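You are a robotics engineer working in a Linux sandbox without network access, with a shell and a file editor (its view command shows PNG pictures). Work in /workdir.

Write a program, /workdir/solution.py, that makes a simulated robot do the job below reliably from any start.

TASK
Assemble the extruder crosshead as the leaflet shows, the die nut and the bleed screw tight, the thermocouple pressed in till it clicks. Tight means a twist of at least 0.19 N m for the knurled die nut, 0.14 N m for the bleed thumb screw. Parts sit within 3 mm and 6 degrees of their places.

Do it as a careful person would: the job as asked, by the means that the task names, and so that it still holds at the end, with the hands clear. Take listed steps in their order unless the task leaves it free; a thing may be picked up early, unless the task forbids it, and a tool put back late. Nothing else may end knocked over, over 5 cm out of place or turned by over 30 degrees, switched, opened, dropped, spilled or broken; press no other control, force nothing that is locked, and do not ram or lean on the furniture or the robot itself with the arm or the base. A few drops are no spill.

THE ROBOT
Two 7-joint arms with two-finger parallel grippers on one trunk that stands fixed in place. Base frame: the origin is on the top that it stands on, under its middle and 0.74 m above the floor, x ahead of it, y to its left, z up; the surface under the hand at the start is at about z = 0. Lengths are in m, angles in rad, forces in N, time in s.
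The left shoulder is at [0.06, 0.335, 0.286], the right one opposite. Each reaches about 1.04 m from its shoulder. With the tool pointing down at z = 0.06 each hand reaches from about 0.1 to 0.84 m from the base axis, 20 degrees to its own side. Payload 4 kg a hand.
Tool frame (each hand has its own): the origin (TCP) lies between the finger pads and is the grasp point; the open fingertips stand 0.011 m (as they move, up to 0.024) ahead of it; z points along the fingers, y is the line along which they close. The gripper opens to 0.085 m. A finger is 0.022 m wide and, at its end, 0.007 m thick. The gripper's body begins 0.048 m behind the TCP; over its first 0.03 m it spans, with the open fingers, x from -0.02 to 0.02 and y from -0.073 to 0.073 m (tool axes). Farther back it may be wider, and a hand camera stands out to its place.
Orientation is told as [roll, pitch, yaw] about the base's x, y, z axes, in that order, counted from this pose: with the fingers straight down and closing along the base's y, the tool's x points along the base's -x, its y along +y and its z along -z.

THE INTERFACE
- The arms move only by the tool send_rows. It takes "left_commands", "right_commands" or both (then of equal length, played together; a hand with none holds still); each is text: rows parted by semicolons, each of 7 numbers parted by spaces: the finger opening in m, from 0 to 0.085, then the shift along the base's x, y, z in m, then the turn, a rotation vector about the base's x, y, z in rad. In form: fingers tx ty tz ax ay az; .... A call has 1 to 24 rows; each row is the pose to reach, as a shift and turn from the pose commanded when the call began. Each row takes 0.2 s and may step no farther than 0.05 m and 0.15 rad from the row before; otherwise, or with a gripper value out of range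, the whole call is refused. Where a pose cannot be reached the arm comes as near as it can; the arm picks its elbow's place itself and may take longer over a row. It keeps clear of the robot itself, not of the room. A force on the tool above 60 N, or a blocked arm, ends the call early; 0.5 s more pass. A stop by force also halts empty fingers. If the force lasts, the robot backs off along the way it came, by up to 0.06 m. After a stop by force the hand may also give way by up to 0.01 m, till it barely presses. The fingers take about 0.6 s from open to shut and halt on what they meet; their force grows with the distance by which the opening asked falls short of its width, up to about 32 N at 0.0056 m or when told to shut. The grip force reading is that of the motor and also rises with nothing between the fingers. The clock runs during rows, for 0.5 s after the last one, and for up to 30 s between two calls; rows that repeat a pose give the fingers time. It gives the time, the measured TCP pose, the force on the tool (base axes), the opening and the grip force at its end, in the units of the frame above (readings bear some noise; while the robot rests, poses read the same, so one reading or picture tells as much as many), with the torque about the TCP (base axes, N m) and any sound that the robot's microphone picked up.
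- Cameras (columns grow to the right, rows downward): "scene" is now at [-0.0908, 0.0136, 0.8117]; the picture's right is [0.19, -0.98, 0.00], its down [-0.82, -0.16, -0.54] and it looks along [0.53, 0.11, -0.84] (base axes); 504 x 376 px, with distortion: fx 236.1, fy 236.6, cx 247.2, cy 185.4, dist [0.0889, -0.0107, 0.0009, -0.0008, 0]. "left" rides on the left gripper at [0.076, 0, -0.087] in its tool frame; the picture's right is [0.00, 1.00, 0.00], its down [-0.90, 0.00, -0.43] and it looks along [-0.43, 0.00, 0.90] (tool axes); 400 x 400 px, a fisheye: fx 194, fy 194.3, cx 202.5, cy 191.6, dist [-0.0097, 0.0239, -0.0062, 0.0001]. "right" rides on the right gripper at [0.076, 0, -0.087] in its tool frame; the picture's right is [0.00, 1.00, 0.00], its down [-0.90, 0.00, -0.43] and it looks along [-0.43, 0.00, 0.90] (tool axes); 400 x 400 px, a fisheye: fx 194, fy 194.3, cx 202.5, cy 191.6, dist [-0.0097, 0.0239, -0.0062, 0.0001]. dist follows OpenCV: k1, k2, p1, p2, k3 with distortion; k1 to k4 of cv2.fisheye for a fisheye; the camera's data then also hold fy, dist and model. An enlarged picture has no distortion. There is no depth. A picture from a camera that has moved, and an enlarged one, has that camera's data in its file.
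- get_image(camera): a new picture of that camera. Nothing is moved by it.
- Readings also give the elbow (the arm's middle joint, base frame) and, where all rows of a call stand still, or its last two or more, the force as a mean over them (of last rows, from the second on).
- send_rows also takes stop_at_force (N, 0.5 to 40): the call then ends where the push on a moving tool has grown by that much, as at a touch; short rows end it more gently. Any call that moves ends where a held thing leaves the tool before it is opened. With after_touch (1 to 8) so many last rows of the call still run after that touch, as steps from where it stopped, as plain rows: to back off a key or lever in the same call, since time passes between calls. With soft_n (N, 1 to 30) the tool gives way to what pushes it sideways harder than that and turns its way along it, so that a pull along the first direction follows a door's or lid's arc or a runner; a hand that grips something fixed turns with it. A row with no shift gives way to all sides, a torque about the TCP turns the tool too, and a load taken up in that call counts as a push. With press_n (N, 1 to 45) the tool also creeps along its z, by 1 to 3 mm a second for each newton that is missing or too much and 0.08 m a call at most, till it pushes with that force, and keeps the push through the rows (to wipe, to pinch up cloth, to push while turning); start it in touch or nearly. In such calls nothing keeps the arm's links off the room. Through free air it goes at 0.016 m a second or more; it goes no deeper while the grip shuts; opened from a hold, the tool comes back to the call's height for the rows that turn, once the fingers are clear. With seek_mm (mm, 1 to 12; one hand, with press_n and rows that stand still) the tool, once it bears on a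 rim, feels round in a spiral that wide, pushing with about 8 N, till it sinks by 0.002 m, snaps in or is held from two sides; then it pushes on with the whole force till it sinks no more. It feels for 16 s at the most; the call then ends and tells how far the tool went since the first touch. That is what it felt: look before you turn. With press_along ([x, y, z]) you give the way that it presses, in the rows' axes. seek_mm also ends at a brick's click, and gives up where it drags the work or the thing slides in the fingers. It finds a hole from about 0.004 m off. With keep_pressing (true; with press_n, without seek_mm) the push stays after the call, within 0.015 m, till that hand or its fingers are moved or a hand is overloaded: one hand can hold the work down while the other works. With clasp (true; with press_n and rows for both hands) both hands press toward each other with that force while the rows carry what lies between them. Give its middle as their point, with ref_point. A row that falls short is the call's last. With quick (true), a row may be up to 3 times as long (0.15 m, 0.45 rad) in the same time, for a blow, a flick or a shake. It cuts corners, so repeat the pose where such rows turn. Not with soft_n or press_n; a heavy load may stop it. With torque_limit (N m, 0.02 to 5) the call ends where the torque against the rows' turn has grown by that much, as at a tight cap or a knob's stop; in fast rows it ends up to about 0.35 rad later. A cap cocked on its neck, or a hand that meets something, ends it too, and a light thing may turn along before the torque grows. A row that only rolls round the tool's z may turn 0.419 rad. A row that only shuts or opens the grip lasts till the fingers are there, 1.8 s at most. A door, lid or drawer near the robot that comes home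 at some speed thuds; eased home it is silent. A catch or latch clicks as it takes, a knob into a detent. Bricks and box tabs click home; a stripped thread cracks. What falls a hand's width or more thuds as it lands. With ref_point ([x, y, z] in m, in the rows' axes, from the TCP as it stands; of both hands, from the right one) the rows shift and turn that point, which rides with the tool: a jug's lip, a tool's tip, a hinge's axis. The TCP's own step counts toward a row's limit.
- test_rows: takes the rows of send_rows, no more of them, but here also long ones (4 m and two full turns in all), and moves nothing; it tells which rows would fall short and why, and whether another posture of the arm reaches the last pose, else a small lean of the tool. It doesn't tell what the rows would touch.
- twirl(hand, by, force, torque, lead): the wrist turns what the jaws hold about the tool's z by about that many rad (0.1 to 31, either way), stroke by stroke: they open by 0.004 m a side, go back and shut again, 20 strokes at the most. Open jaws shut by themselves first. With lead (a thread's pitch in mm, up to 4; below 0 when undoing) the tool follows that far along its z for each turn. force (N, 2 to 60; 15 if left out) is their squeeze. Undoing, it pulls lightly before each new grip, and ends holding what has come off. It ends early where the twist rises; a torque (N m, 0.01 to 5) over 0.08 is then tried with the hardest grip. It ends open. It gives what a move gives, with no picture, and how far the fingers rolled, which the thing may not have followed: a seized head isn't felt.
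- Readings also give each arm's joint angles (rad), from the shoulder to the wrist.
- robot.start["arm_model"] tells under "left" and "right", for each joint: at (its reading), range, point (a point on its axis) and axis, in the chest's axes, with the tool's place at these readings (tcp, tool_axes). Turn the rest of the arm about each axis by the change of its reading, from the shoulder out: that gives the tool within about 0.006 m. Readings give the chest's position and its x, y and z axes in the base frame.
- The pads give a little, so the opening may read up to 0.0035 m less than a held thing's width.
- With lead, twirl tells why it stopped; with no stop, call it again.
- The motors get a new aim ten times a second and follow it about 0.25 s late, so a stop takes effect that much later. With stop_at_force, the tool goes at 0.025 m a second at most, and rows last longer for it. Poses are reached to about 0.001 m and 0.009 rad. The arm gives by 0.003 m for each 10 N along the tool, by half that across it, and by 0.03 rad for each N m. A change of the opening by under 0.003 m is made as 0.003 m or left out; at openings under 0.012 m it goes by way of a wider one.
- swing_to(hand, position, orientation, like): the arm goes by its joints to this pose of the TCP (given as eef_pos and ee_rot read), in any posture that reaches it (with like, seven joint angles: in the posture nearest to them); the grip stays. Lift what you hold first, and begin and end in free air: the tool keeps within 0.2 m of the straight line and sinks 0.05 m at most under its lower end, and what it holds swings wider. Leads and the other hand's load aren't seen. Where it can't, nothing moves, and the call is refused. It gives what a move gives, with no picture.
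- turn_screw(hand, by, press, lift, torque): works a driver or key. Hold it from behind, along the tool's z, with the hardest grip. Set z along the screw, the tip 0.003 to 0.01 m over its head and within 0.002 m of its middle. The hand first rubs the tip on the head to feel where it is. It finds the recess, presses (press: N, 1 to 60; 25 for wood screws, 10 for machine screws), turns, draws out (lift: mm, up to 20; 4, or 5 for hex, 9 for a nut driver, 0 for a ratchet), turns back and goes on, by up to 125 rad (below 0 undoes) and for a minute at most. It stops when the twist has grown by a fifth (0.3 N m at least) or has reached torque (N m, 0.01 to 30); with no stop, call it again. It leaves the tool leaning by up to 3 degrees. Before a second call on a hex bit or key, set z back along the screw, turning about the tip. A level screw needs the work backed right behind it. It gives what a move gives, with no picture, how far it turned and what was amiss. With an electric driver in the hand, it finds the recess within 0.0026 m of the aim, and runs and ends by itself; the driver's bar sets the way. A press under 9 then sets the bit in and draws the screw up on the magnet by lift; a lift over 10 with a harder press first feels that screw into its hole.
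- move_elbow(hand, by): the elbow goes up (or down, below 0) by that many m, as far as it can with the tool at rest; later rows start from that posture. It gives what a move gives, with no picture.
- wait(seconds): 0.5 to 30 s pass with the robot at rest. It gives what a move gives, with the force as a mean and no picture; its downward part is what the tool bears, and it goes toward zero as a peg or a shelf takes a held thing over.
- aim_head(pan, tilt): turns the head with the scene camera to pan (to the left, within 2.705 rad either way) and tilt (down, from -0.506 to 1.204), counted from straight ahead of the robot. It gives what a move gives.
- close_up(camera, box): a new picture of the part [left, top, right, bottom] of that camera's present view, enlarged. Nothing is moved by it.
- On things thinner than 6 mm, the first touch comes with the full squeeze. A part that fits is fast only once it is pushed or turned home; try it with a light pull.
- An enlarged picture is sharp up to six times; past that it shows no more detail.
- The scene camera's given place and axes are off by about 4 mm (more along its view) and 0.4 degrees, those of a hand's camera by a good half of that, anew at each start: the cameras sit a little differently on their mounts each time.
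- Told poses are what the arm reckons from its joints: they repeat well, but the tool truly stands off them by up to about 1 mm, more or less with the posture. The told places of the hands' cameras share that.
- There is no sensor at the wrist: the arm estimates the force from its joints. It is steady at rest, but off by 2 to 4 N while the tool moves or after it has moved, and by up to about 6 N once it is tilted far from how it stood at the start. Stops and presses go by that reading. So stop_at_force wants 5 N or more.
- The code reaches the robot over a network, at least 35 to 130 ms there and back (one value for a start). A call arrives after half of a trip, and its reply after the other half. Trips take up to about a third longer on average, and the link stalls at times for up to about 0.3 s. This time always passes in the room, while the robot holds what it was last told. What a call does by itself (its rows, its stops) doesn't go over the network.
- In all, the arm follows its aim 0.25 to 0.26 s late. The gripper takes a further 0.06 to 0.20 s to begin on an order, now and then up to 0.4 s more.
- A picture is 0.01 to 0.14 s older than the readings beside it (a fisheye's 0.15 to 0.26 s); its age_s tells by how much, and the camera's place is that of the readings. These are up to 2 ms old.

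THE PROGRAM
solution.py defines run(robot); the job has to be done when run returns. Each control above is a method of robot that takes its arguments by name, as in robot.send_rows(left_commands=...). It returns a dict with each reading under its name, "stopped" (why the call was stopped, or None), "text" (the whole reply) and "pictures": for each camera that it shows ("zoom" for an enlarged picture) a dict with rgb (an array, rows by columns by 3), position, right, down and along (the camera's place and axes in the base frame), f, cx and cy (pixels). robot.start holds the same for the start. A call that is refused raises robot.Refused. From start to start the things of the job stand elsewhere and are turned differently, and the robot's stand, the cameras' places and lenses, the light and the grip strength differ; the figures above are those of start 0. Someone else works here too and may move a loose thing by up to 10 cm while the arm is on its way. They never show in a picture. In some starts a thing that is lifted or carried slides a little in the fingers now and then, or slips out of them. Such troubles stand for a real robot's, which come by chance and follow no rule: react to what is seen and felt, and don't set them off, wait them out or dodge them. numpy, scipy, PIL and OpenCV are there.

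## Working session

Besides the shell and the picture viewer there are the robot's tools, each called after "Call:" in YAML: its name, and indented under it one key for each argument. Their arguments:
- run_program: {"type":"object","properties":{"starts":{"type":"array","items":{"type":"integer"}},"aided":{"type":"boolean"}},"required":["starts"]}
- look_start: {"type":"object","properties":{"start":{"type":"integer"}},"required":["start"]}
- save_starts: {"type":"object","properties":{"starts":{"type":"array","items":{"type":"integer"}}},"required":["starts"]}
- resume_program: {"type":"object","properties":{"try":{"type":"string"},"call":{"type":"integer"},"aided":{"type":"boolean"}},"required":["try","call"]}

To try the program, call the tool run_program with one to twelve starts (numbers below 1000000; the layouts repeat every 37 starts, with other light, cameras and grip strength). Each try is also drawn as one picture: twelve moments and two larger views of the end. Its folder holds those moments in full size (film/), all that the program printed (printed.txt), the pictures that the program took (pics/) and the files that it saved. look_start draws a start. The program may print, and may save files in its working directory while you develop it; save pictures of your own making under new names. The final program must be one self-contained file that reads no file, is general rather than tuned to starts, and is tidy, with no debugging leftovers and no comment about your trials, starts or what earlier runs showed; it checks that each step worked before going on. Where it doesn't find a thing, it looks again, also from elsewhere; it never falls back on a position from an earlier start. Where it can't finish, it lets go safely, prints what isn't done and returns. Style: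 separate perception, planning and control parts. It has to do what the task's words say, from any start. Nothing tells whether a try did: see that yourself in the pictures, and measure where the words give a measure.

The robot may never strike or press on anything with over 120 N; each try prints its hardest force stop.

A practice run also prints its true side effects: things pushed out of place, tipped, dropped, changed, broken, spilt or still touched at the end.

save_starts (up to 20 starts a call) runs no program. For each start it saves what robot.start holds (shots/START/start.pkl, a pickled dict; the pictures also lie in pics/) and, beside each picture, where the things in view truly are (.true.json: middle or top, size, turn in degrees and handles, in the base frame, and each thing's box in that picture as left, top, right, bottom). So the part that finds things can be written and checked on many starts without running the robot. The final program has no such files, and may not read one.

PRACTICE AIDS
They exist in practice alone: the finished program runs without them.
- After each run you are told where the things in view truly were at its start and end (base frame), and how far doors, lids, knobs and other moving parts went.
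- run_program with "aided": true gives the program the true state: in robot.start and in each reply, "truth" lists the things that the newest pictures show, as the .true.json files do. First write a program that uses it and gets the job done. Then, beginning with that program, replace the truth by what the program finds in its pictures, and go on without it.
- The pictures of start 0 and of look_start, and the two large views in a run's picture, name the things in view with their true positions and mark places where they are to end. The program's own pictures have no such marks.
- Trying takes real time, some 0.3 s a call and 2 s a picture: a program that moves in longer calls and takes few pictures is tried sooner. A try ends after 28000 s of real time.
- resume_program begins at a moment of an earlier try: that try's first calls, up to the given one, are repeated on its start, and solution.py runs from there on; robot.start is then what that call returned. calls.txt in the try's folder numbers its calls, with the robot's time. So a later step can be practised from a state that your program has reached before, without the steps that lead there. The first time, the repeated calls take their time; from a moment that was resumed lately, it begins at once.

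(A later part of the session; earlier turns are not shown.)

```bash
cd /workdir; cat src/p4_scene.py src/p8_lookout.py src/p7_control.py
```

```text
# ======================================================================================
# Perception: the scene as it is known
# ======================================================================================

def calibrate(crosshead, views):
    """The crosshead's pose and the mounts of the hands' cameras, from lists of views of it by hand."""
    settled = [settle(view, crosshead, [], 4, 2.5 * MM, 0.03).body.pose for taken in views.values() for view in taken]
    pose = frame(np.median(settled, axis=0)[:3, 3], Rotation.from_matrix(np.array(settled)[:, :3, :3]).mean().as_matrix())

    def unpack(x):
        mounts = {hand: nudged(np.eye(4), twist) for hand, twist in zip(views, x[3:].reshape(-1, 6))}
        return crosshead.moved(nudged(pose, np.r_[x[:2], 0, 0, 0, x[2]])), mounts

    def arrange(x):
        body, mounts = unpack(x)
        return [(view, view.told @ mounts[hand], body) for hand in views for view in views[hand]]

    spread = [5 * MM, 5 * MM, 0.03] + ([2 * MM] * 3 + [0.004] * 3) * len(views)
    x, support = fit_edges(arrange, spread, reaches=(5, 4, 3, 2, 1, 0.5))
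    return (*unpack(x), support)


def head_mount(view, bodies):
    """The mount of the head's camera, from one view of the crosshead and the rack."""
    shift = settle(view, bodies[0], [], 0, 2 * MM, 0.03).body.middle - bodies[0].middle
    x, _ = fit_edges(lambda x: [(view, nudged(view.told, x), body) for body in bodies], [4 * MM] * 3 + [0.007] * 3,
                     reaches=(4, 3, 2, 1), start=np.r_[-shift @ view.told[:3, :3], 0, 0, 0])
    return nudged(np.eye(4), x)


class Scene:
    """The bench with all that has been found on it, and the cells of it that were seen."""

    def __init__(self, crosshead):
        self.crosshead, self.leaflet, self.loose, self.fitted = crosshead, None, [], []
        self.cells = ground(np.arange(-0.61, 0.62, 0.02), np.arange(-0.32, 0.47, 0.02), 0).reshape(-1, 3)
        self.seen = np.zeros(len(self.cells), bool)

    @property
    def rack(self):
        return Body(RACK, self.crosshead.pose @ RACK_PLACE)

    @property
    def wall(self):
        return Body(WALL, self.crosshead.pose)

    def fixed(self):
        return [self.crosshead, self.rack, *self.fitted]

    def things(self, without=None):
        return [*self.fixed(), *(part for part in self.loose if part is not without)]

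    def bulky(self):
        return [self.wall, self.leaflet or Body(LEAFLET_ZONE, self.crosshead.pose)]

    def screens(self, without=None):
        return [*self.things(without), *self.bulky()]

    def places(self):
        return placed(self.crosshead.pose, self.cells)

    def remoteness(self):
        """How far each cell is from the crosshead, counted in half widths of the bench's working area."""
        return np.hypot(self.cells[:, 0] / 0.5, self.cells[:, 1] / 0.28)

    def inset(self, points):
        """How far inside the bench's edge each point lies."""
        return (MAT.half - np.abs(local(self.crosshead.pose @ MAT.pose, points)))[..., :2].min(-1)

    def sunk(self, part, bodies=None):
        """How deep a part reaches into some bodies, by default the fixed ones."""
        return -Obstacles(bodies or self.fixed()).distance(part.skin(4 * MM), 0.01).min()

    def found(self, kind):
        return [part for part in self.loose if part.kind is kind]

    def missing(self):
        """The kinds of which fewer are known than the job has."""
        return [kind for kind in KINDS if sum(part.kind is kind for part in self.loose + self.fitted) < kind.count]

    def exchange(self, old, new):
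        self.loose = [new if part is old else part for part in self.loose]
        return new

    def update(self, view):
        """Checks the known parts against an enlarged picture, and adds those that it newly shows."""
        for part in [part for part in self.loose if view.shows(view.project(part.middle))]:
            match = refined(view, part, self.screens(part), 0, 8 * MM)
            finer = match.in_sight > 0.8 and view.pixel_size(part.middle) < 0.7 * part.grain
            if finer or (match.in_sight > 0.7 and match.quality < min(0.25, part.quality / 3)):
                self.loose.remove(part)
        self.add_parts(view)
        self.seen |= self.clear_in(view)

    def add_parts(self, view):
        """Looks for a part in each blob that nothing known explains."""
        sight = view.pose[:3, 2]
        rays = view.rays(max(1.0, 1.5 * MM / view.pixel_size(view.eye - sight * view.eye[2] / min(sight[2], -0.3))))
        points = view.eye - rays * view.eye[2] / np.minimum(rays[..., 2:], -0.05)
        patch = Patch(view, view.eye + 0.02 * rays, self.screens())
        strange = (patch.plain < 2) & patch.open & (self.inset(points) > 0.02)
        for _ in range(30):
            depth = cv2.distanceTransform(np.pad(np.uint8(strange), 1), cv2.DIST_L2, 3)[1:-1, 1:-1]
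            seed = np.unravel_index(depth.argmax(), depth.shape)
            if depth[seed] < 2.5:
                return
            part = self.part_on(view, rays[seed])
            explained = part and widened(looks_of(part, view.eye, rays)[1] >= 0, 2)
            if part:
                self.loose.append(part)
            if not (part and (explained & strange).any()):
                blobs = cv2.connectedComponents(np.uint8(strange))[1]
                explained = (blobs == blobs[seed]) & (np.linalg.norm(points - points[seed], axis=2) < 0.05)
            strange &= ~explained

    def part_on(self, view, ray):
        """The part that lies on a sight line, if there is one."""
        for match in identify(view, ray, self.screens())[:2]:
            if self.sunk(match.body) > 4 * MM:
                match = refined(view, self.raised(match.body, view.eye), self.screens())
            clash = self.loose and self.sunk(match.body, self.loose) > 3 * MM
            if match.quality > 0.35 and match.score > 100 and match.in_sight > 0.6 and not clash:
                return replace(match.body, grain=view.pixel_size(match.body.middle), quality=match.quality)
        return None

    def raised(self, part, eye):
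        """A part brought toward the eye until it lies on the fixed things and not in them."""
        for step in np.arange(0, 0.16, 3 * MM):
            moved = part.moved(shifted(part.pose, step * unit(eye - part.middle)))
            if self.sunk(moved) < MM:
                break
        return moved

    def clear_in(self, view):
        """For each cell, whether a part on it would stand clear in a view."""
        spots = self.places()[:, None] + np.array([0.002, 0.03, 0.065])[:, None] * EZ
        clear = view.shows(view.project(spots), 12).all(1)
        for body, level in product((*view.robot, *self.bulky(), self.crosshead), range(3)):
            spot = spots[clear, level]
            clear[clear] = ~body.hides(view.eye + 1.15 * (spot - view.eye) if body.shape.printed else spot, view.eye)
        return clear

    def measure(self, view, part):
        """A loose part fitted to its edges in a close view, and the share of them that was found."""
        others = self.things(part)
        if part.skin(4 * MM)[:, 2].min() < 2 * MM and self.sunk(part, others) < -2 * MM:
            sway = 0.003 if abs(part.axis[2]) > 0.99 else 0.03
            return fit_body(view, part, others, (3 * MM, 3 * MM, 0.5 * MM, sway, sway, 0.1))
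        return fit_body(view, part, [], (8 * MM,) * 3 + (0.25,) * 3, (3, 3, 2, 2, 1.5, 1, 1, 0.5, 0.3))


def measure_held(view, part, tool, screens):
    """A held part fitted to its edges; it may have slid or swivelled between the pads."""
    about = frame(tool[:3, 3] + (tip_reach(0.02) - 10 * MM) * tool[:3, 2], tool[:3, :3])
    x, z, swivel = (grid.ravel() for grid in np.meshgrid(
        np.arange(-8, 8.1, 1) * MM, np.arange(-8, 14.1, 1) * MM, np.radians(np.arange(-18, 18.1, 3))))
    poses = about @ frame(np.c_[x, 0 * x, z], turn(EY, swivel)) @ inverse(about) @ part.pose
    slid = part.moved(poses[Outline(view, part, screens, 0).agreement(poses, 0.6 * MM).argmax()])
    spread = (1.5 * MM, 0.7 * MM, 1.5 * MM, 0.008, 0.04, 0.008)
    kept, moved = (fit_body(view, guess, screens, spread, about=about) for guess in (part, slid))
    return moved if moved[1] > kept[1] + 0.05 else kept


def measure_crosshead(view, crosshead, screens):
    """The crosshead as it appears from one posture of the arm, whose readings are a little off."""
    return fit_body(view, crosshead, screens, (MM, MM, 0.7 * MM, 0.002, 0.002, 0.003), (2, 1, 0.5))[0]


def measure_seated(view, part, screens, highest):
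    """A part fitted to its edges anywhere between its seat and some height over it."""
    poses = shifted(part.pose, np.arange(0, highest, 0.7 * MM)[:, None] * EZ)
    risen = part.moved(poses[Outline(view, part, screens, 0).agreement(poses, 0.6 * MM).argmax()])
    spread = (0.4 * MM, 0.4 * MM, 2 * MM, 0.015, 0.015, 0.01)
    home, high = (fit_body(view, guess, screens, spread, (1.5, 1, 0.5, 0.3), guess.pose) for guess in (part, risen))
    return high if high[1] > home[1] + 0.05 else home


# ======================================================================================
# The job: looking over the bench
# ======================================================================================

def find_bench(rig):
    """The scene with the crosshead roughly placed; the head looks round if it is not in view."""
    view = rig.camera("scene")
    for target in ((0.3, 0, 0), (0.3, 0.3, 0), (0.3, -0.3, 0), (0.7, 0, 0), None):
        crosshead = find_crosshead(view)
        if crosshead:
            return Scene(crosshead)
        if target:
            view = rig.aim_head(np.array(target))
    raise Trouble("the crosshead is not to be seen")


class Lookout:
    """Takes the pictures that keep the scene up to date."""

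    def __init__(self, rig, pilot, planner, scene):
        self.rig, self.pilot, self.planner, self.scene = rig, pilot, planner, scene

    def begin(self):
        """Places the leaflet and the crosshead, and with the crosshead finds how the cameras sit."""
        rig, scene = self.rig, self.scene
        self.pilot.park(*HANDS)
        self.place_leaflet(rig.aim_head(scene.crosshead.middle))
        views = {hand: taken for hand in HANDS if (taken := self.views_of_crosshead(hand))}
        if not views:
            raise Trouble("neither hand can get a view of the crosshead")
        scene.crosshead, mounts, support = calibrate(scene.crosshead, views)
        if support < 0.5:
            raise Trouble("the crosshead does not look as expected")
        self.pilot.park(*HANDS)
        view = rig.close_up("scene", (scene.crosshead.middle + scene.rack.middle) / 2, 0.7)
        rig.mounts.update(mounts, scene=head_mount(view, [scene.crosshead, scene.rack]))

    def place_leaflet(self, view):
        scene = self.scene
        near = scene.leaflet.pose if scene.leaflet else scene.crosshead.pose @ frame((0, 0.29, 0))
        match = find_leaflet(view, near, [scene.crosshead, scene.rack, scene.wall])
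        if match.quality > 0.5:
            scene.leaflet = match.body

    def views_of_crosshead(self, hand):
        """Close-ups from up to three sides."""
        target, views = self.scene.crosshead.middle, []
        for _ in range(3):
            outlooks = (outlook for outlook in self.planner.outlooks(hand, target, 0.26, self.rig.joints)
                        if all(angle_between(outlook.camera[:3, 0], view.pose[:3, 0]) > 1.5 for view in views))
            if not self.stand_at(hand, outlooks):
                break
            views.append(self.rig.close_up(hand, target, 0.28))
        return views

    def stand_at(self, hand, outlooks):
        """Takes a hand to the first of some outlooks that it can get to."""
        for outlook in islice(outlooks, 4):
            with suppress(Trouble):
                self.pilot.go_to(hand, outlook.joints, outlook.camera @ inverse(HAND_CAMERA))
                return True
        return False

    def survey(self):
        """Looks over the bench with the head, until nothing is missing."""
        rig, scene = self.rig, self.scene
        self.pilot.park(*HANDS)
        self.place_leaflet(rig.aim_head(scene.crosshead.middle))
        todo, scene.seen[:] = scene.clear_in(rig.camera("scene")), False
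        places = scene.places()
        while todo.any() and (scene.missing() or scene.remoteness()[todo].min() < 1):
            first = places[todo][scene.remoteness()[todo].argmin()]
            target = places[todo & (np.linalg.norm(places - first, axis=1) < 0.2)].mean(0) + 0.03 * EZ
            scene.update(rig.close_up("scene", target, 0.48))
            todo &= ~scene.seen & (np.linalg.norm(places - first, axis=1) > 0.05)

    def search(self, kinds, looks):
        """Looks with the hands where nothing has looked yet, while one of some kinds is missing."""
        scene, places = self.scene, self.scene.places()
        todo = Obstacles([scene.crosshead, scene.wall, *self.planner.stands]).distance(places + 5 * MM * EZ, 0.01) > 0
        for _ in range(looks):
            todo &= ~scene.seen
            if not todo.any() or not set(kinds) & set(scene.missing()):
                return
            around = np.linalg.norm(places[todo, None] - places[todo], axis=2) < 0.1
            target = places[todo][(around @ np.exp(-scene.remoteness()[todo] ** 4 / 2)).argmax()]
            self.look_at(target + 0.03 * EZ)
            todo &= np.linalg.norm(places - target, axis=1) > 0.05

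    def look_at(self, target):
        """Looks at a place from above with whichever hand is handier."""
        joints = self.rig.joints
        choices = [(hand, list(islice(self.planner.outlooks(hand, target, 0.3, joints), 4))) for hand in HANDS]
        for hand, outlooks in sorted(choices, key=lambda choice: choice[1][0].cost if choice[1] else np.inf):
            if self.stand_at(hand, outlooks):
                return self.scene.update(self.rig.close_up(hand, target, 0.36))

    def find(self, kind):
        """The loose parts of a kind; if none is known, it looks ever more thoroughly."""
        scene = self.scene
        if not scene.found(kind):
            self.survey()
            self.search([kind], 10)
        if not scene.found(kind):
            scene.seen[:] = False
            self.search([kind], 20)
        return scene.found(kind)


# ======================================================================================
# Control: the robot's moves and readings
# ======================================================================================

def rotation_between(start, end):
    return Rotation.from_matrix(end[:3, :3] @ start[:3, :3].T).as_rotvec()


class Rig:
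    """The robot's controls, with its latest readings."""

    def __init__(self, robot):
        self.robot, self.readings = robot, dict(robot.start)
        self.lenses = dict(robot.start["pictures"])
        self.arms = {hand: Arm(robot.start["arm_model"][hand], np.array(robot.start["chest position"]))
                     for hand in HANDS}
        self.asked = {hand: min(self.width(hand), WIDEST) for hand in HANDS}
        self.mounts, self.sounds = {camera: np.eye(4) for camera in self.lenses}, ""

    def call(self, name, **arguments):
        reply = getattr(self.robot, name)(**arguments)
        self.readings.update(reply)
        self.sounds += "".join(line for line in reply["text"].splitlines() if line.startswith("heard"))
        return reply

    @property
    def joints(self):
        return {hand: np.array(self.readings[f"{hand}_joint angles"]) for hand in HANDS}

    def tool(self, hand):
        axes = Rotation.from_euler("xyz", self.readings[f"{hand}_ee_rot"]).as_matrix() @ FINGERS_DOWN
        return frame(self.readings[f"{hand}_eef_pos"], axes)

    def width(self, hand):
        return self.readings[f"{hand}_width"]

    def force(self, hand):
        return np.array(self.readings[f"{hand}_wrist_force"])

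    def bodies(self):
        """The robot as it stands."""
        return [TRUNK, *(body for hand in HANDS for body in self.arms[hand].bodies(self.joints[hand], self.width(hand)))]

    def send(self, hand, steps, **options):
        """Sends rows, given as shifts and turns, with the opening last asked."""
        rows = "; ".join(" ".join(f"{value:.5f}" for value in (self.asked[hand], *step)) for step in steps)
        return self.call("send_rows", **{f"{hand}_commands": rows}, **options)

    def move(self, hand, *poses, stride=0.025, rest=0, **options):
        """Takes the tool straight through the poses, then rests for so many rows."""
        start, steps = self.tool(hand), [np.zeros(6)]
        for pose in poses:
            change = np.r_[pose[:3, 3] - start[:3, 3], rotation_between(start, pose)] - steps[-1]
            count = int(max(np.linalg.norm(change[:3]) / stride, np.linalg.norm(change[3:]) / 0.1)) + 1
            steps += [steps[-1] + change * (k + 1) / count for k in range(count)]
        steps = steps[1:] + steps[-1:] * rest
        for first in range(0, len(steps), 24):
            reply = self.send(hand, np.array(steps[first:first + 24]) - (steps[first - 1] if first else 0), **options)
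            if reply["stopped"]:
                break
        return reply

    def glide(self, hand, *poses, **options):
        """A move through free air."""
        stopped = self.move(hand, *poses, **options)["stopped"]
        if stopped:
            raise Trouble(f"the {hand} hand was stopped: {stopped}")

    def stay(self, hand, rows, **options):
        return self.send(hand, np.zeros((rows, 6)), **options)

    def fingers(self, hand, opening):
        self.asked[hand] = opening
        self.stay(hand, 2)

    def swing(self, hand, joints):
        """Takes the arm straight through its joints to a posture; whether the robot agreed to."""
        pose = self.arms[hand].tool_pose(joints)
        angles = Rotation.from_matrix(pose[:3, :3] @ FINGERS_DOWN).as_euler("xyz")
        try:
            reply = self.call("swing_to", hand=hand, position=pose[:3, 3].tolist(), orientation=angles.tolist(),
                              like=joints.tolist())
        except self.robot.Refused:
            return False
        if reply["stopped"]:
            raise Trouble(f"the {hand} arm was stopped on its way: {reply['stopped']}")
        return True

    def camera(self, name):
        """A view with that camera's lens and its present place, but no fresh picture."""
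        view = View(self.lenses[name], self.mounts[name], self.bodies())
        if name in HANDS:
            view.pose = self.tool(name) @ HAND_CAMERA @ self.mounts[name]
        return view

    def aim_head(self, target):
        """Turns the head toward a point, and gives its whole view."""
        x, y, z = target - self.camera("scene").eye
        self.call("aim_head", pan=float(np.arctan2(y, x)), tilt=float(min(np.arctan2(-z, np.hypot(x, y)), 1.2)))
        self.call("wait", seconds=0.5)
        self.lenses["scene"] = self.call("get_image", camera="scene")["pictures"]["scene"]
        return self.camera("scene")

    def close_up(self, name, target, span):
        """An enlarged picture that is about `span` wide at the target."""
        camera = self.camera(name)
        half = np.clip(span / camera.pixel_size(target) / 2, camera.size[0] / 12, camera.size[0] / 3)
        half = half * camera.size / camera.size[0]
        middle = np.clip(camera.project(target), half, camera.size - half)
        box = np.r_[middle - half, middle + half].round().astype(int).tolist()
        return View(self.call("close_up", camera=name, box=box)["pictures"]["zoom"], self.mounts[name], camera.robot)


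class Pilot:
    """Takes the arms from place to place along planned routes."""

    def __init__(self, rig, planner):
        self.rig, self.planner = rig, planner

    def travel(self, hand, goal, load=()):
        """Brings an arm into a posture; `load` are points of what it holds, in the tool frame."""
        rig, arm = self.rig, self.rig.arms[hand]
        points = np.vstack([hand_points(round(rig.width(hand) / MM)), *load])
        for _ in range(4):
            start = rig.joints[hand]
            if np.abs(goal - start).max() < 0.2 and np.abs(arm.tool_pose(goal) - arm.tool_pose(start)).max() < 0.02:
                return
            route = self.planner.space(hand, rig.joints[other(hand)]).route(start, goal, points)
            if not route:
                raise Trouble(f"the {hand} arm has no clear way")
            for posture in (piece for a, b in zip([start, *route], route) for piece in arm.strides(a, b)):
                if not rig.swing(hand, posture):
                    rig.glide(hand, *map(arm.tool_pose, np.linspace(rig.joints[hand], posture, 9)[1:]))
                if np.abs(posture - rig.joints[hand]).max() > 0.3:
                    break
        raise Trouble(f"the {hand} arm does not take the posture planned for it")

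    def park(self, *hands):
        for hand in hands:
            self.travel(hand, self.planner.parked(hand, self.rig.joints))

    def go_to(self, hand, posture, tool, load=()):
        """Brings a hand to rest at a tool pose, with the other arm out of the way."""
        self.park(other(hand))
        self.travel(hand, posture, load)
        self.rig.glide(hand, tool, rest=2)
```

```bash
cd /workdir; cat src/p5_plan.py src/p6_planner.py
```

```text
# ======================================================================================
# Planning: free space and routes
# ======================================================================================

LOOKOUT = 25 * MM       # clearances are told apart up to this
TRAVEL_ROOM = 14 * MM   # wanted all along a swing
JOINT_LEVERS = np.array([0.7, 0.7, 0.6, 0.6, 0.35, 0.35, 0.12])


def effort(start, end):
    """The cost of moving between postures."""
    change = np.abs(end - start)
    return 0.25 * change.max(-1) + 0.1 * change.sum(-1)


class Space:
    """Where one arm may go while the other stands still."""

    def __init__(self, arm, things, bulky, other_arm, berth=8 * MM):
        self.arm = arm
        margins = [0] * len(things) + [berth] * len(bulky) + [15 * MM] * len(other_arm) + [4 * MM]
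        self.others = Obstacles([*things, *bulky, *other_arm, TRUNK], margins)
        self.with_column = Obstacles([*things, *bulky, *other_arm, TRUNK, arm.column], margins + [8 * MM])

    def room(self, points, radii=0.0, own_column=True):
        """How far each point, or a ball round it, stays from everything."""
        gaps = (self.with_column if own_column else self.others).distance(points, LOOKOUT + np.max(radii))
        return np.minimum(np.minimum(gaps, points[..., 2]) - radii, LOOKOUT)

    def arm_room(self, joints):
        """How far the links stay from everything in each posture, the arm's own hand included."""
        chain, rotation, _ = self.arm.forward(joints)
        balls, radii = self.arm.balls(chain), self.arm.RADII
        hand = placed(frame(chain[:, 7], rotation), np.array([(0, 0, -0.01), (0.04, 0, -0.1), (0.04, 0, -0.16)]))
        to_itself = np.linalg.norm(hand[:, :, None] - balls[:, None, :6], axis=3).min((1, 2)) - 0.125
        return np.minimum.reduce([self.room(balls[:, :6], radii[:6], own_column=False).min(1),
                                  self.room(balls[:, 6:], radii[6:]).min(1), to_itself])

    def whole_room(self, joints, points):
        """The same with the hand and what it holds, given as points in the tool frame."""
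        chain, rotation, _ = self.arm.forward(joints)
        return np.minimum(self.arm_room(joints), self.room(placed(frame(chain[:, 7], rotation), points)).min(1))

    def passes(self, start, end, points):
        """Whether the straight way between two postures is clear; its ends may be in tighter places."""
        shares = np.linspace(0, 1, int(np.abs(end - start) @ JOINT_LEVERS / 0.03) + 3)
        rooms = self.whole_room(start + shares[:, None] * (end - start), points)
        travelled = shares * (np.abs(end - start) @ JOINT_LEVERS)
        eased = np.minimum(rooms[0] + 0.05 * travelled, rooms[-1] + 0.05 * travelled[::-1]) - 2 * MM
        return bool((rooms >= np.minimum(eased, TRAVEL_ROOM)).all())

    def route(self, start, end, points):
        """Postures to swing through, one after the other, or None if no clear way is found."""
        if self.passes(start, end, points):
            return [end]
        random = np.random.default_rng(0)
        ends = np.array([start, end])
        raised = [self.arm.follow(ends, shifted(np.array([*map(self.arm.tool_pose, ends)]), lift * EZ))[0]
                  for lift in (0.07, 0.15, 0.25)]
        middles = (start + end) / 2 + random.normal(0, 0.4, (60, 7)) - random.uniform(0, 0.9, (60, 1)) * np.eye(7)[1]
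        middles[:, 3] -= random.uniform(0, 0.8, 60)
        stops = np.vstack([*raised, np.mean(raised, axis=1), middles])
        stops = stops[self.arm.comfortable(stops) & (self.whole_room(stops, points) > TRAVEL_ROOM + 2 * MM)]
        leaving, arriving = [], []
        for stop in stops[np.argsort(effort(start, stops) + effort(stops, end))]:
            leaves, arrives = self.passes(start, stop, points), self.passes(stop, end, points)
            if leaves and arrives:
                return [stop, end]
            for first, second in ([(stop, other) for other in arriving[:3] if leaves]
                                  + [(other, stop) for other in leaving[:3] if arrives]):
                if self.passes(first, second, points):
                    return [first, second, end]
            leaving, arriving = leaving + [stop] * leaves, arriving + [stop] * arrives
        return None

    def rolls(self, joints, tools, stroke):
        """Whether the arm stays clear as the tool rolls either way from each posture."""
        ends = [self.arm.follow(joints, tools @ frame(axes=turn(EZ, angle)), 7) for angle in (-stroke, stroke)]
        return np.all([reached & (self.arm_room(rolled) > 20 * MM) for rolled, reached in ends], axis=0)

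    def reaching(self, poses):
        """The postures that reach a stack of poses with the links clear: pose numbers, joints, costs."""
        numbers, joints, swivels = self.arm.postures(poses)
        if not len(numbers):
            return numbers, joints, swivels
        rooms = self.arm_room(joints)
        slack = np.minimum(joints - self.arm.low, self.arm.high - joints).min(1)
        costs = (0.5 * swivels ** 2 + 30 * (LOOKOUT - rooms).clip(0) + 2 * (0.4 - slack).clip(0)
                 + 2 * (0.5 - np.abs(joints[:, 5])).clip(0) + (0.8 - joints[:, 3]).clip(0) + (np.abs(joints[:, 2]) > 2))
        keep = rooms > 6 * MM
        return numbers[keep], joints[keep], costs[keep]


# ======================================================================================
# Planning: grips, and the legs by which a part gets to its seat
# ======================================================================================

STEEPEST = np.radians(68)   # the most that the tool leans from the upright near the bench
STROKE = 1.4                # how far the wrist rolls either way while it screws a part in
TAKING_GAP, LEAVING_GAP = 6 * MM, 4 * MM    # between each open pad and the part


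@dataclass(eq=False)
class Grip:
    pose: np.ndarray    # of the tool, in the part's frame
    width: float
    pitch: int = 0      # degrees between the fingers and the part's own downward axis
    cost: float = 0.0

    def opening(self, gap):
        return min(round((self.width + 2 * gap) / MM), round(WIDEST / MM))

    @lru_cache(maxsize=None)
    def corners(self, gap):
        """The corners of the fingertips, shut and open, in the part's frame."""
        half, tip = self.width / 2, tip_reach(self.width)
        return placed(self.pose, [(x * PAD_WIDTH / 2, y * out, tip) for x in (-1, 1) for y in (-1, 1)
                                  for out in (half, half + gap + 7 * MM)])


@lru_cache(maxsize=None)
def grips(kind):
    """The ways in which the pads can hold a part across its axis, grouped by pitch."""
    found = defaultdict(list)
    heights = np.arange(0, kind.height, 0.5 * MM) + 0.25 * MM
    for spin, stretches in ((0, kind.widths), (np.pi / 2, kind.depths))[:2 - kind.round]:
        widths = sum(width * MM * ((heights > low * MM) & (heights < high * MM)) for width, low, high in stretches)
        for pitch in range(-165, 181, 15):
            axes = turn(EZ, spin) @ turn(EY, np.radians(pitch)) @ FINGERS_DOWN
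            for depth in (8,) if pitch % 180 == 0 else (-2, 1, 4, 8):
                for level in np.arange(-6 * MM, kind.height + 8 * MM, (1 if pitch % 180 == 0 else 3) * MM):
                    ahead, aside = (heights - level) * axes[2, 2] - depth * MM, np.abs((heights - level) * axes[2, 0])
                    inset = np.minimum.reduce([-ahead, ahead + PAD_LENGTH, PAD_WIDTH / 2 - aside])
                    width = widths[inset > -1.5 * MM].max(initial=0)
                    contact = 0.5 * MM * np.sum((inset > 0) & (widths == width))
                    pose = frame(level * EZ + (depth * MM - tip_reach(width)) * axes[:, 2], axes)
                    skin = local(pose, kind.shape.skin(4 * MM))
                    inside = tip_reach(width) - skin[:, 2]
                    among_links = (inside > PAD_LENGTH) & (np.abs(skin[:, 1]) > min(width / 2 + MM, 10 * MM))
                    if width and contact >= 5 * MM and not among_links.any() and inside.max() < 55 * MM:
                        cost = (100 * max(0, 16 * MM - contact) + 0.5 * (width < widths.max() - 3 * MM)
                                + 0.02 * (8 - depth) + 8 * max(0, inside.max() - 22 * MM))
                        found[pitch, spin].append(Grip(pose, width, pitch, cost))
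    return tuple(map(tuple, found.values()))


@dataclass(eq=False)
class Stop:
    """How one hand gets at a part: down from a hover to the tool's pose, and back the same way."""
    tool: np.ndarray
    hover: np.ndarray
    joints: np.ndarray  # at the hover
    cost: float


@dataclass(eq=False)
class Station:
    """A pose of a part at which a hand may take or leave it; a round part may be spun about its axis."""
    part: Part
    spaces: dict
    gap: float              # between each open pad and the part
    rise: float = 0.1       # from the part's pose to the hover
    enclosed: bool = False  # the part can only come and go along its axis
    stroke: float = 0.0     # how far the tool has to be free to roll either way
    leeway: float = 0.0     # given up of the clearance that the fingers should have

    def __post_init__(self):
        spins = np.radians(range(0, 360, 15 if self.part.kind.round else 180))
        self.frames, self.itself, self.known = self.part.pose @ frame(axes=turn(EZ, spins)), Obstacles([self.part]), {}

    def leaning(self, grip):
        """For each spin, the cost of how the tool would lean with this grip."""
        roll, down = grip.pose[:3, 1:3].T @ self.frames[:, 2, :3].T
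        lean = np.arccos(np.clip(-down, -1, 1))
        return np.where((lean < STEEPEST) & (np.abs(roll) < 0.55), 0.9 * lean ** 1.5 + 2 * np.abs(roll), np.inf)

    def costs(self, group):
        """For each of some like grips and each spin, the cost of leaning and of tight fingertips."""
        if group not in self.known:
            costs = np.tile(self.leaning(group[0]), (len(group), 1))
            usable = np.isfinite(costs[0])
            corners = placed(self.frames[usable], np.array([grip.corners(self.gap) for grip in group])[:, None])
            rooms = np.minimum(self.spaces["left"].others.distance(corners, 4 * MM), corners[..., 2]).min(2)
            costs[:, usable] += np.where(rooms + self.leeway > 1.4 * MM, 150 * (4 * MM - rooms), np.inf)
            self.known[group] = costs
        return self.known[group]

    def stops(self, hand, grip):
        """The ways in which a hand can use a grip here."""
        if (hand, grip) not in self.known:
            tools = self.frames @ grip.pose
            ways = [np.tile(self.part.axis if self.enclosed else EZ, (len(tools), 1))]
            if not self.enclosed and (tools[:, 2, 2] > -0.99).any():
                ways.append(unit(0.15 * EZ - tools[:, :3, 2]))
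            found = (self.stops_along(self.spaces[hand], grip, tools, way) for way in ways)
            self.known[hand, grip] = next((stops for stops in found if stops), [])
        return self.known[hand, grip]

    def handiest(self, hand, grip, joints, weight=1.0):
        """The stops, first those that are cheap and near a posture."""
        return sorted(self.stops(hand, grip), key=lambda stop: stop.cost + weight * effort(joints, stop.joints))

    def crowding(self, space, grip, tool, way):
        """The cost of how near the hand and its load come to things between a tool pose and its hover."""
        points, load = hand_points(grip.opening(self.gap)), local(grip.pose, self.part.shape.skin(6 * MM))
        path = shifted(tool, np.array([0, 0.12, 0.3, 0.5, 0.75, 1])[:, None] * self.rise * way)
        swept = placed(path[:2], points)
        if min(space.room(swept).min(), self.itself.distance(swept, 2 * MM).min()) + self.leeway < MM:
            return np.inf
        rolled = tool @ frame(axes=turn(EZ, self.stroke * np.array([-1, -0.5, 0.5, 1])))
        hand_rooms = space.room(placed(np.vstack([rolled, path[2:]]) if self.stroke else path[2:], points)).min(1)
        load_rooms = space.room(placed(path[-1 if self.enclosed else 1:], load)).min(1)
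        if hand_rooms.min() + self.leeway < 2 * MM or min(hand_rooms[-1], load_rooms[-1]) + self.leeway < 8 * MM:
            return np.inf
        if load_rooms.min() < min(space.room(placed(tool, load)[load @ tool[2, :3] + tool[2, 3] > 4 * MM]).min(), 2 * MM) - MM:
            return np.inf
        return 80 * max(0, 10 * MM - min(space.room(swept[0, swept[0, :, 2] > 12 * MM]).min(), hand_rooms.min()))

    def stops_along(self, space, grip, tools, ways):
        costs = self.costs((grip,))[0]
        tools, ways, costs = (values[np.isfinite(costs)] for values in (tools, ways, costs))
        spins, joints, strains = space.reaching(tools)
        for spin in np.unique(spins):
            costs[spin] += self.crowding(space, grip, tools[spin], ways[spin])
        costs = costs[spins] + strains + self.stroke * (np.abs(joints[:, 6]) - 1).clip(0)
        order = np.argsort(costs)[:min(80, np.isfinite(costs).sum())]
        if not len(order):
            return []
        spins, joints, costs, hovers = spins[order], joints[order], costs[order], shifted(tools, self.rise * ways)
        above, reached = space.arm.follow(joints, hovers[spins], 4)
        reached &= (space.arm_room(above) > 10 * MM) & (np.abs(above - joints).max(1) < 0.9)
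        if self.stroke:
            reached &= space.rolls(joints, tools[spins], self.stroke)
        return [Stop(tools[spin], hovers[spin], posture, cost)
                for spin, posture, cost in zip(spins[reached], above[reached], costs[reached])]


@dataclass(eq=False)
class Leg:
    """One hand takes a part at one station and leaves it at the next."""
    hand: str
    grip: Grip
    pick: Stop
    target: Station
    cost: float


def best_leg(source, target, joints, upright_only=False, patience=3):
    """The cheapest leg between two stations for arms that stand in the given postures, or None."""
    def bound(group):
        return source.leaning(group[0]).min() + target.leaning(group[0]).min() + min(grip.cost for grip in group)

    best = None
    for group in sorted((g for g in grips(source.part.kind) if not (upright_only and g[0].pitch)), key=bound):
        if bound(group) + 1.2 >= (best.cost if best else np.inf):
            break
        bounds = source.costs(group).min(1) + target.costs(group).min(1) + [grip.cost for grip in group]
        for number, hand in product(np.argsort(bounds)[:min(patience, np.isfinite(bounds).sum())], joints):
            grip = group[number]
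            picks = not (best and best.grip in group and best.grip is not grip) and source.stops(hand, grip)
            places = picks and target.stops(hand, grip)
            if places:
                here, there = (np.array([stop.joints for stop in stops]) for stops in (picks, places))
                onward = (effort(here[:, None], there) + [stop.cost for stop in places]).min(1)
                costs = grip.cost + effort(joints[hand], here) + [stop.cost for stop in picks] + onward
                if not best or costs.min() < best.cost:
                    best = Leg(hand, grip, picks[costs.argmin()], target, costs.min())
    return best


def first_leg(source, seat, rests, joints, upright_only):
    """The first of the fewest legs from a part's place to its seat, by way of rests on the bench."""
    @lru_cache(maxsize=None)
    def plan(start, legs):
        if legs == 1:
            leg = best_leg(start, seat, joints, upright_only)
            return leg and (leg.cost, leg)
        plans = []
        for rest in rests():
            onward = rest is not start and plan(rest, legs - 1)
            leg = onward and best_leg(start, rest, joints, patience=2)
            if leg:
                plans.append((leg.cost + onward[0], leg))
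            if len(plans) == 3:
                break
        return min(plans, key=lambda found: found[0], default=None)

    return next((found[1] for found in (plan(source, legs) for legs in (1, 2, 3)) if found), None)


@dataclass(eq=False)
class Outlook:
    """A place for a hand's camera."""
    camera: np.ndarray
    joints: np.ndarray
    cost: float


class Planner:
    """Plans for either hand in the scene as it is known, with the other hand parked."""

    def __init__(self, arms, scene):
        self.arms, self.scene = arms, scene
        self.stands = [TRUNK, *(arm.column for arm in arms.values())]

    def space(self, hand, other_joints, without=None):
        other_arm = self.arms[other(hand)].bodies(other_joints, WIDEST)
        return Space(self.arms[hand], self.scene.things(without), self.scene.bulky(), other_arm)

    def parked(self, hand, joints):
        """A high posture, out of the other arm's way and out of the head's view."""
        outward = np.sign(self.arms[hand].shoulder[1] * self.arms[hand].axes[0, 2])
        choice = np.array([(outward * bearing, lean, 0, 1 - lean, 0, 1.5, np.clip(joints[hand][6], -2.8, 2.8))
                           for bearing in (0.7, 0.35, 0, -0.3) for lean in (-0.3, 0.1)])
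        rooms = Space(self.arms[hand], [], self.scene.bulky(), [], 0.04).whole_room(choice, hand_points(85))
        return choice[rooms.round(3).argmax()]

    def spaces(self, joints, without=None):
        return {hand: self.space(hand, self.parked(other(hand), joints), without) for hand in HANDS}

    def at_part(self, part, joints):
        """The station at which a loose part is taken."""
        return Station(part, self.spaces(joints, part), TAKING_GAP, enclosed=self.scene.sunk(part) > 2 * MM)

    def at_seat(self, seat, spaces):
        gap, stroke = (TAKING_GAP, STROKE) if seat.twist else (LEAVING_GAP, 0)
        return Station(seat.part(self.scene.crosshead), spaces, gap, max(seat.clear + 30, 50) * MM, True, stroke)

    def at_rests(self, kind, spaces, without=None):
        """Stations at which a part may be set down on the bench."""
        poses = [frame(spot, turn(EZ, yaw)) @ rest for spot in self.free_spots(without) for rest in kind.steady_rests()
                 for yaw in np.radians(range(0, 360, 360 if kind.round and abs(rest[2, 2]) > 0.99 else 45))]
        return [Station(Part(kind.shape, pose, kind), spaces, TAKING_GAP) for pose in poses]

    def free_spots(self, without):
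        """A few places on the bench, seen to be empty, that suit both hands."""
        spots = self.scene.places()[self.scene.seen]
        room = Obstacles([*self.scene.screens(without), *self.stands]).distance(spots + 0.02 * EZ, 0.12)
        stretch = np.array([np.linalg.norm((spots - arm.shoulder)[:, :2], axis=1) for arm in self.arms.values()])
        merit = 2 * room - (np.abs(stretch - 0.47) - 0.08).clip(0).sum(0)
        merit[(room < 0.05) | (self.scene.inset(spots) < 0.08)] = -np.inf
        chosen = []
        while len(chosen) < 3 and np.isfinite(merit.max()):
            chosen.append(spots[merit.argmax()])
            merit[np.linalg.norm(spots - chosen[-1], axis=1) < 0.12] = -np.inf
        return chosen

    def leg(self, part, seat, joints):
        """The next leg that brings a part toward its seat, or None."""
        source = self.at_part(part, joints)
        rests = lru_cache(lambda: self.at_rests(part.kind, source.spaces, part))
        return first_leg(source, self.at_seat(seat, source.spaces), rests, joints, seat.twist > 0)

    def outlooks(self, hand, target, distance, joints):
        """Places from which a hand's camera has a clear sight of a point, the handiest first."""
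        arm, space = self.arms[hand], self.spaces(joints)[hand]
        cameras = []
        for bearing, dip in product(np.radians(range(0, 360, 20)), np.radians((85, 65, 50, 35))):
            along = np.array([np.cos(dip) * np.cos(bearing), np.cos(dip) * np.sin(bearing), -np.sin(dip)])
            right = np.array([-np.sin(bearing), np.cos(bearing), 0])
            cameras.append(frame(target - distance * along, np.c_[right, np.cross(along, right), along]))
        tools = np.array(cameras) @ inverse(HAND_CAMERA)
        numbers, postures, costs = space.reaching(tools)
        costs = costs + effort(joints[hand], postures) + 2 * (0.9 + np.array(cameras)[numbers, 2, 2]).clip(0)
        points = placed(tools, hand_points(85))
        free = (space.room(points).min(1) > 20 * MM) & (points[..., 2].min(1) > 0.11)
        screens = [*self.scene.bulky(), *self.stands]
        around = target + 0.025 * np.array([EX, -EX, EY, -EY, EZ])
        for k in np.argsort(costs):
            if free[numbers[k]]:
                free[numbers[k]], camera = False, cameras[numbers[k]]
                if not any(body.hides(around, camera[:3, 3]).any() for body in screens):
                    yield Outlook(camera, arm.follow(postures[k], tools[numbers[k]])[0][0], costs[k])
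```

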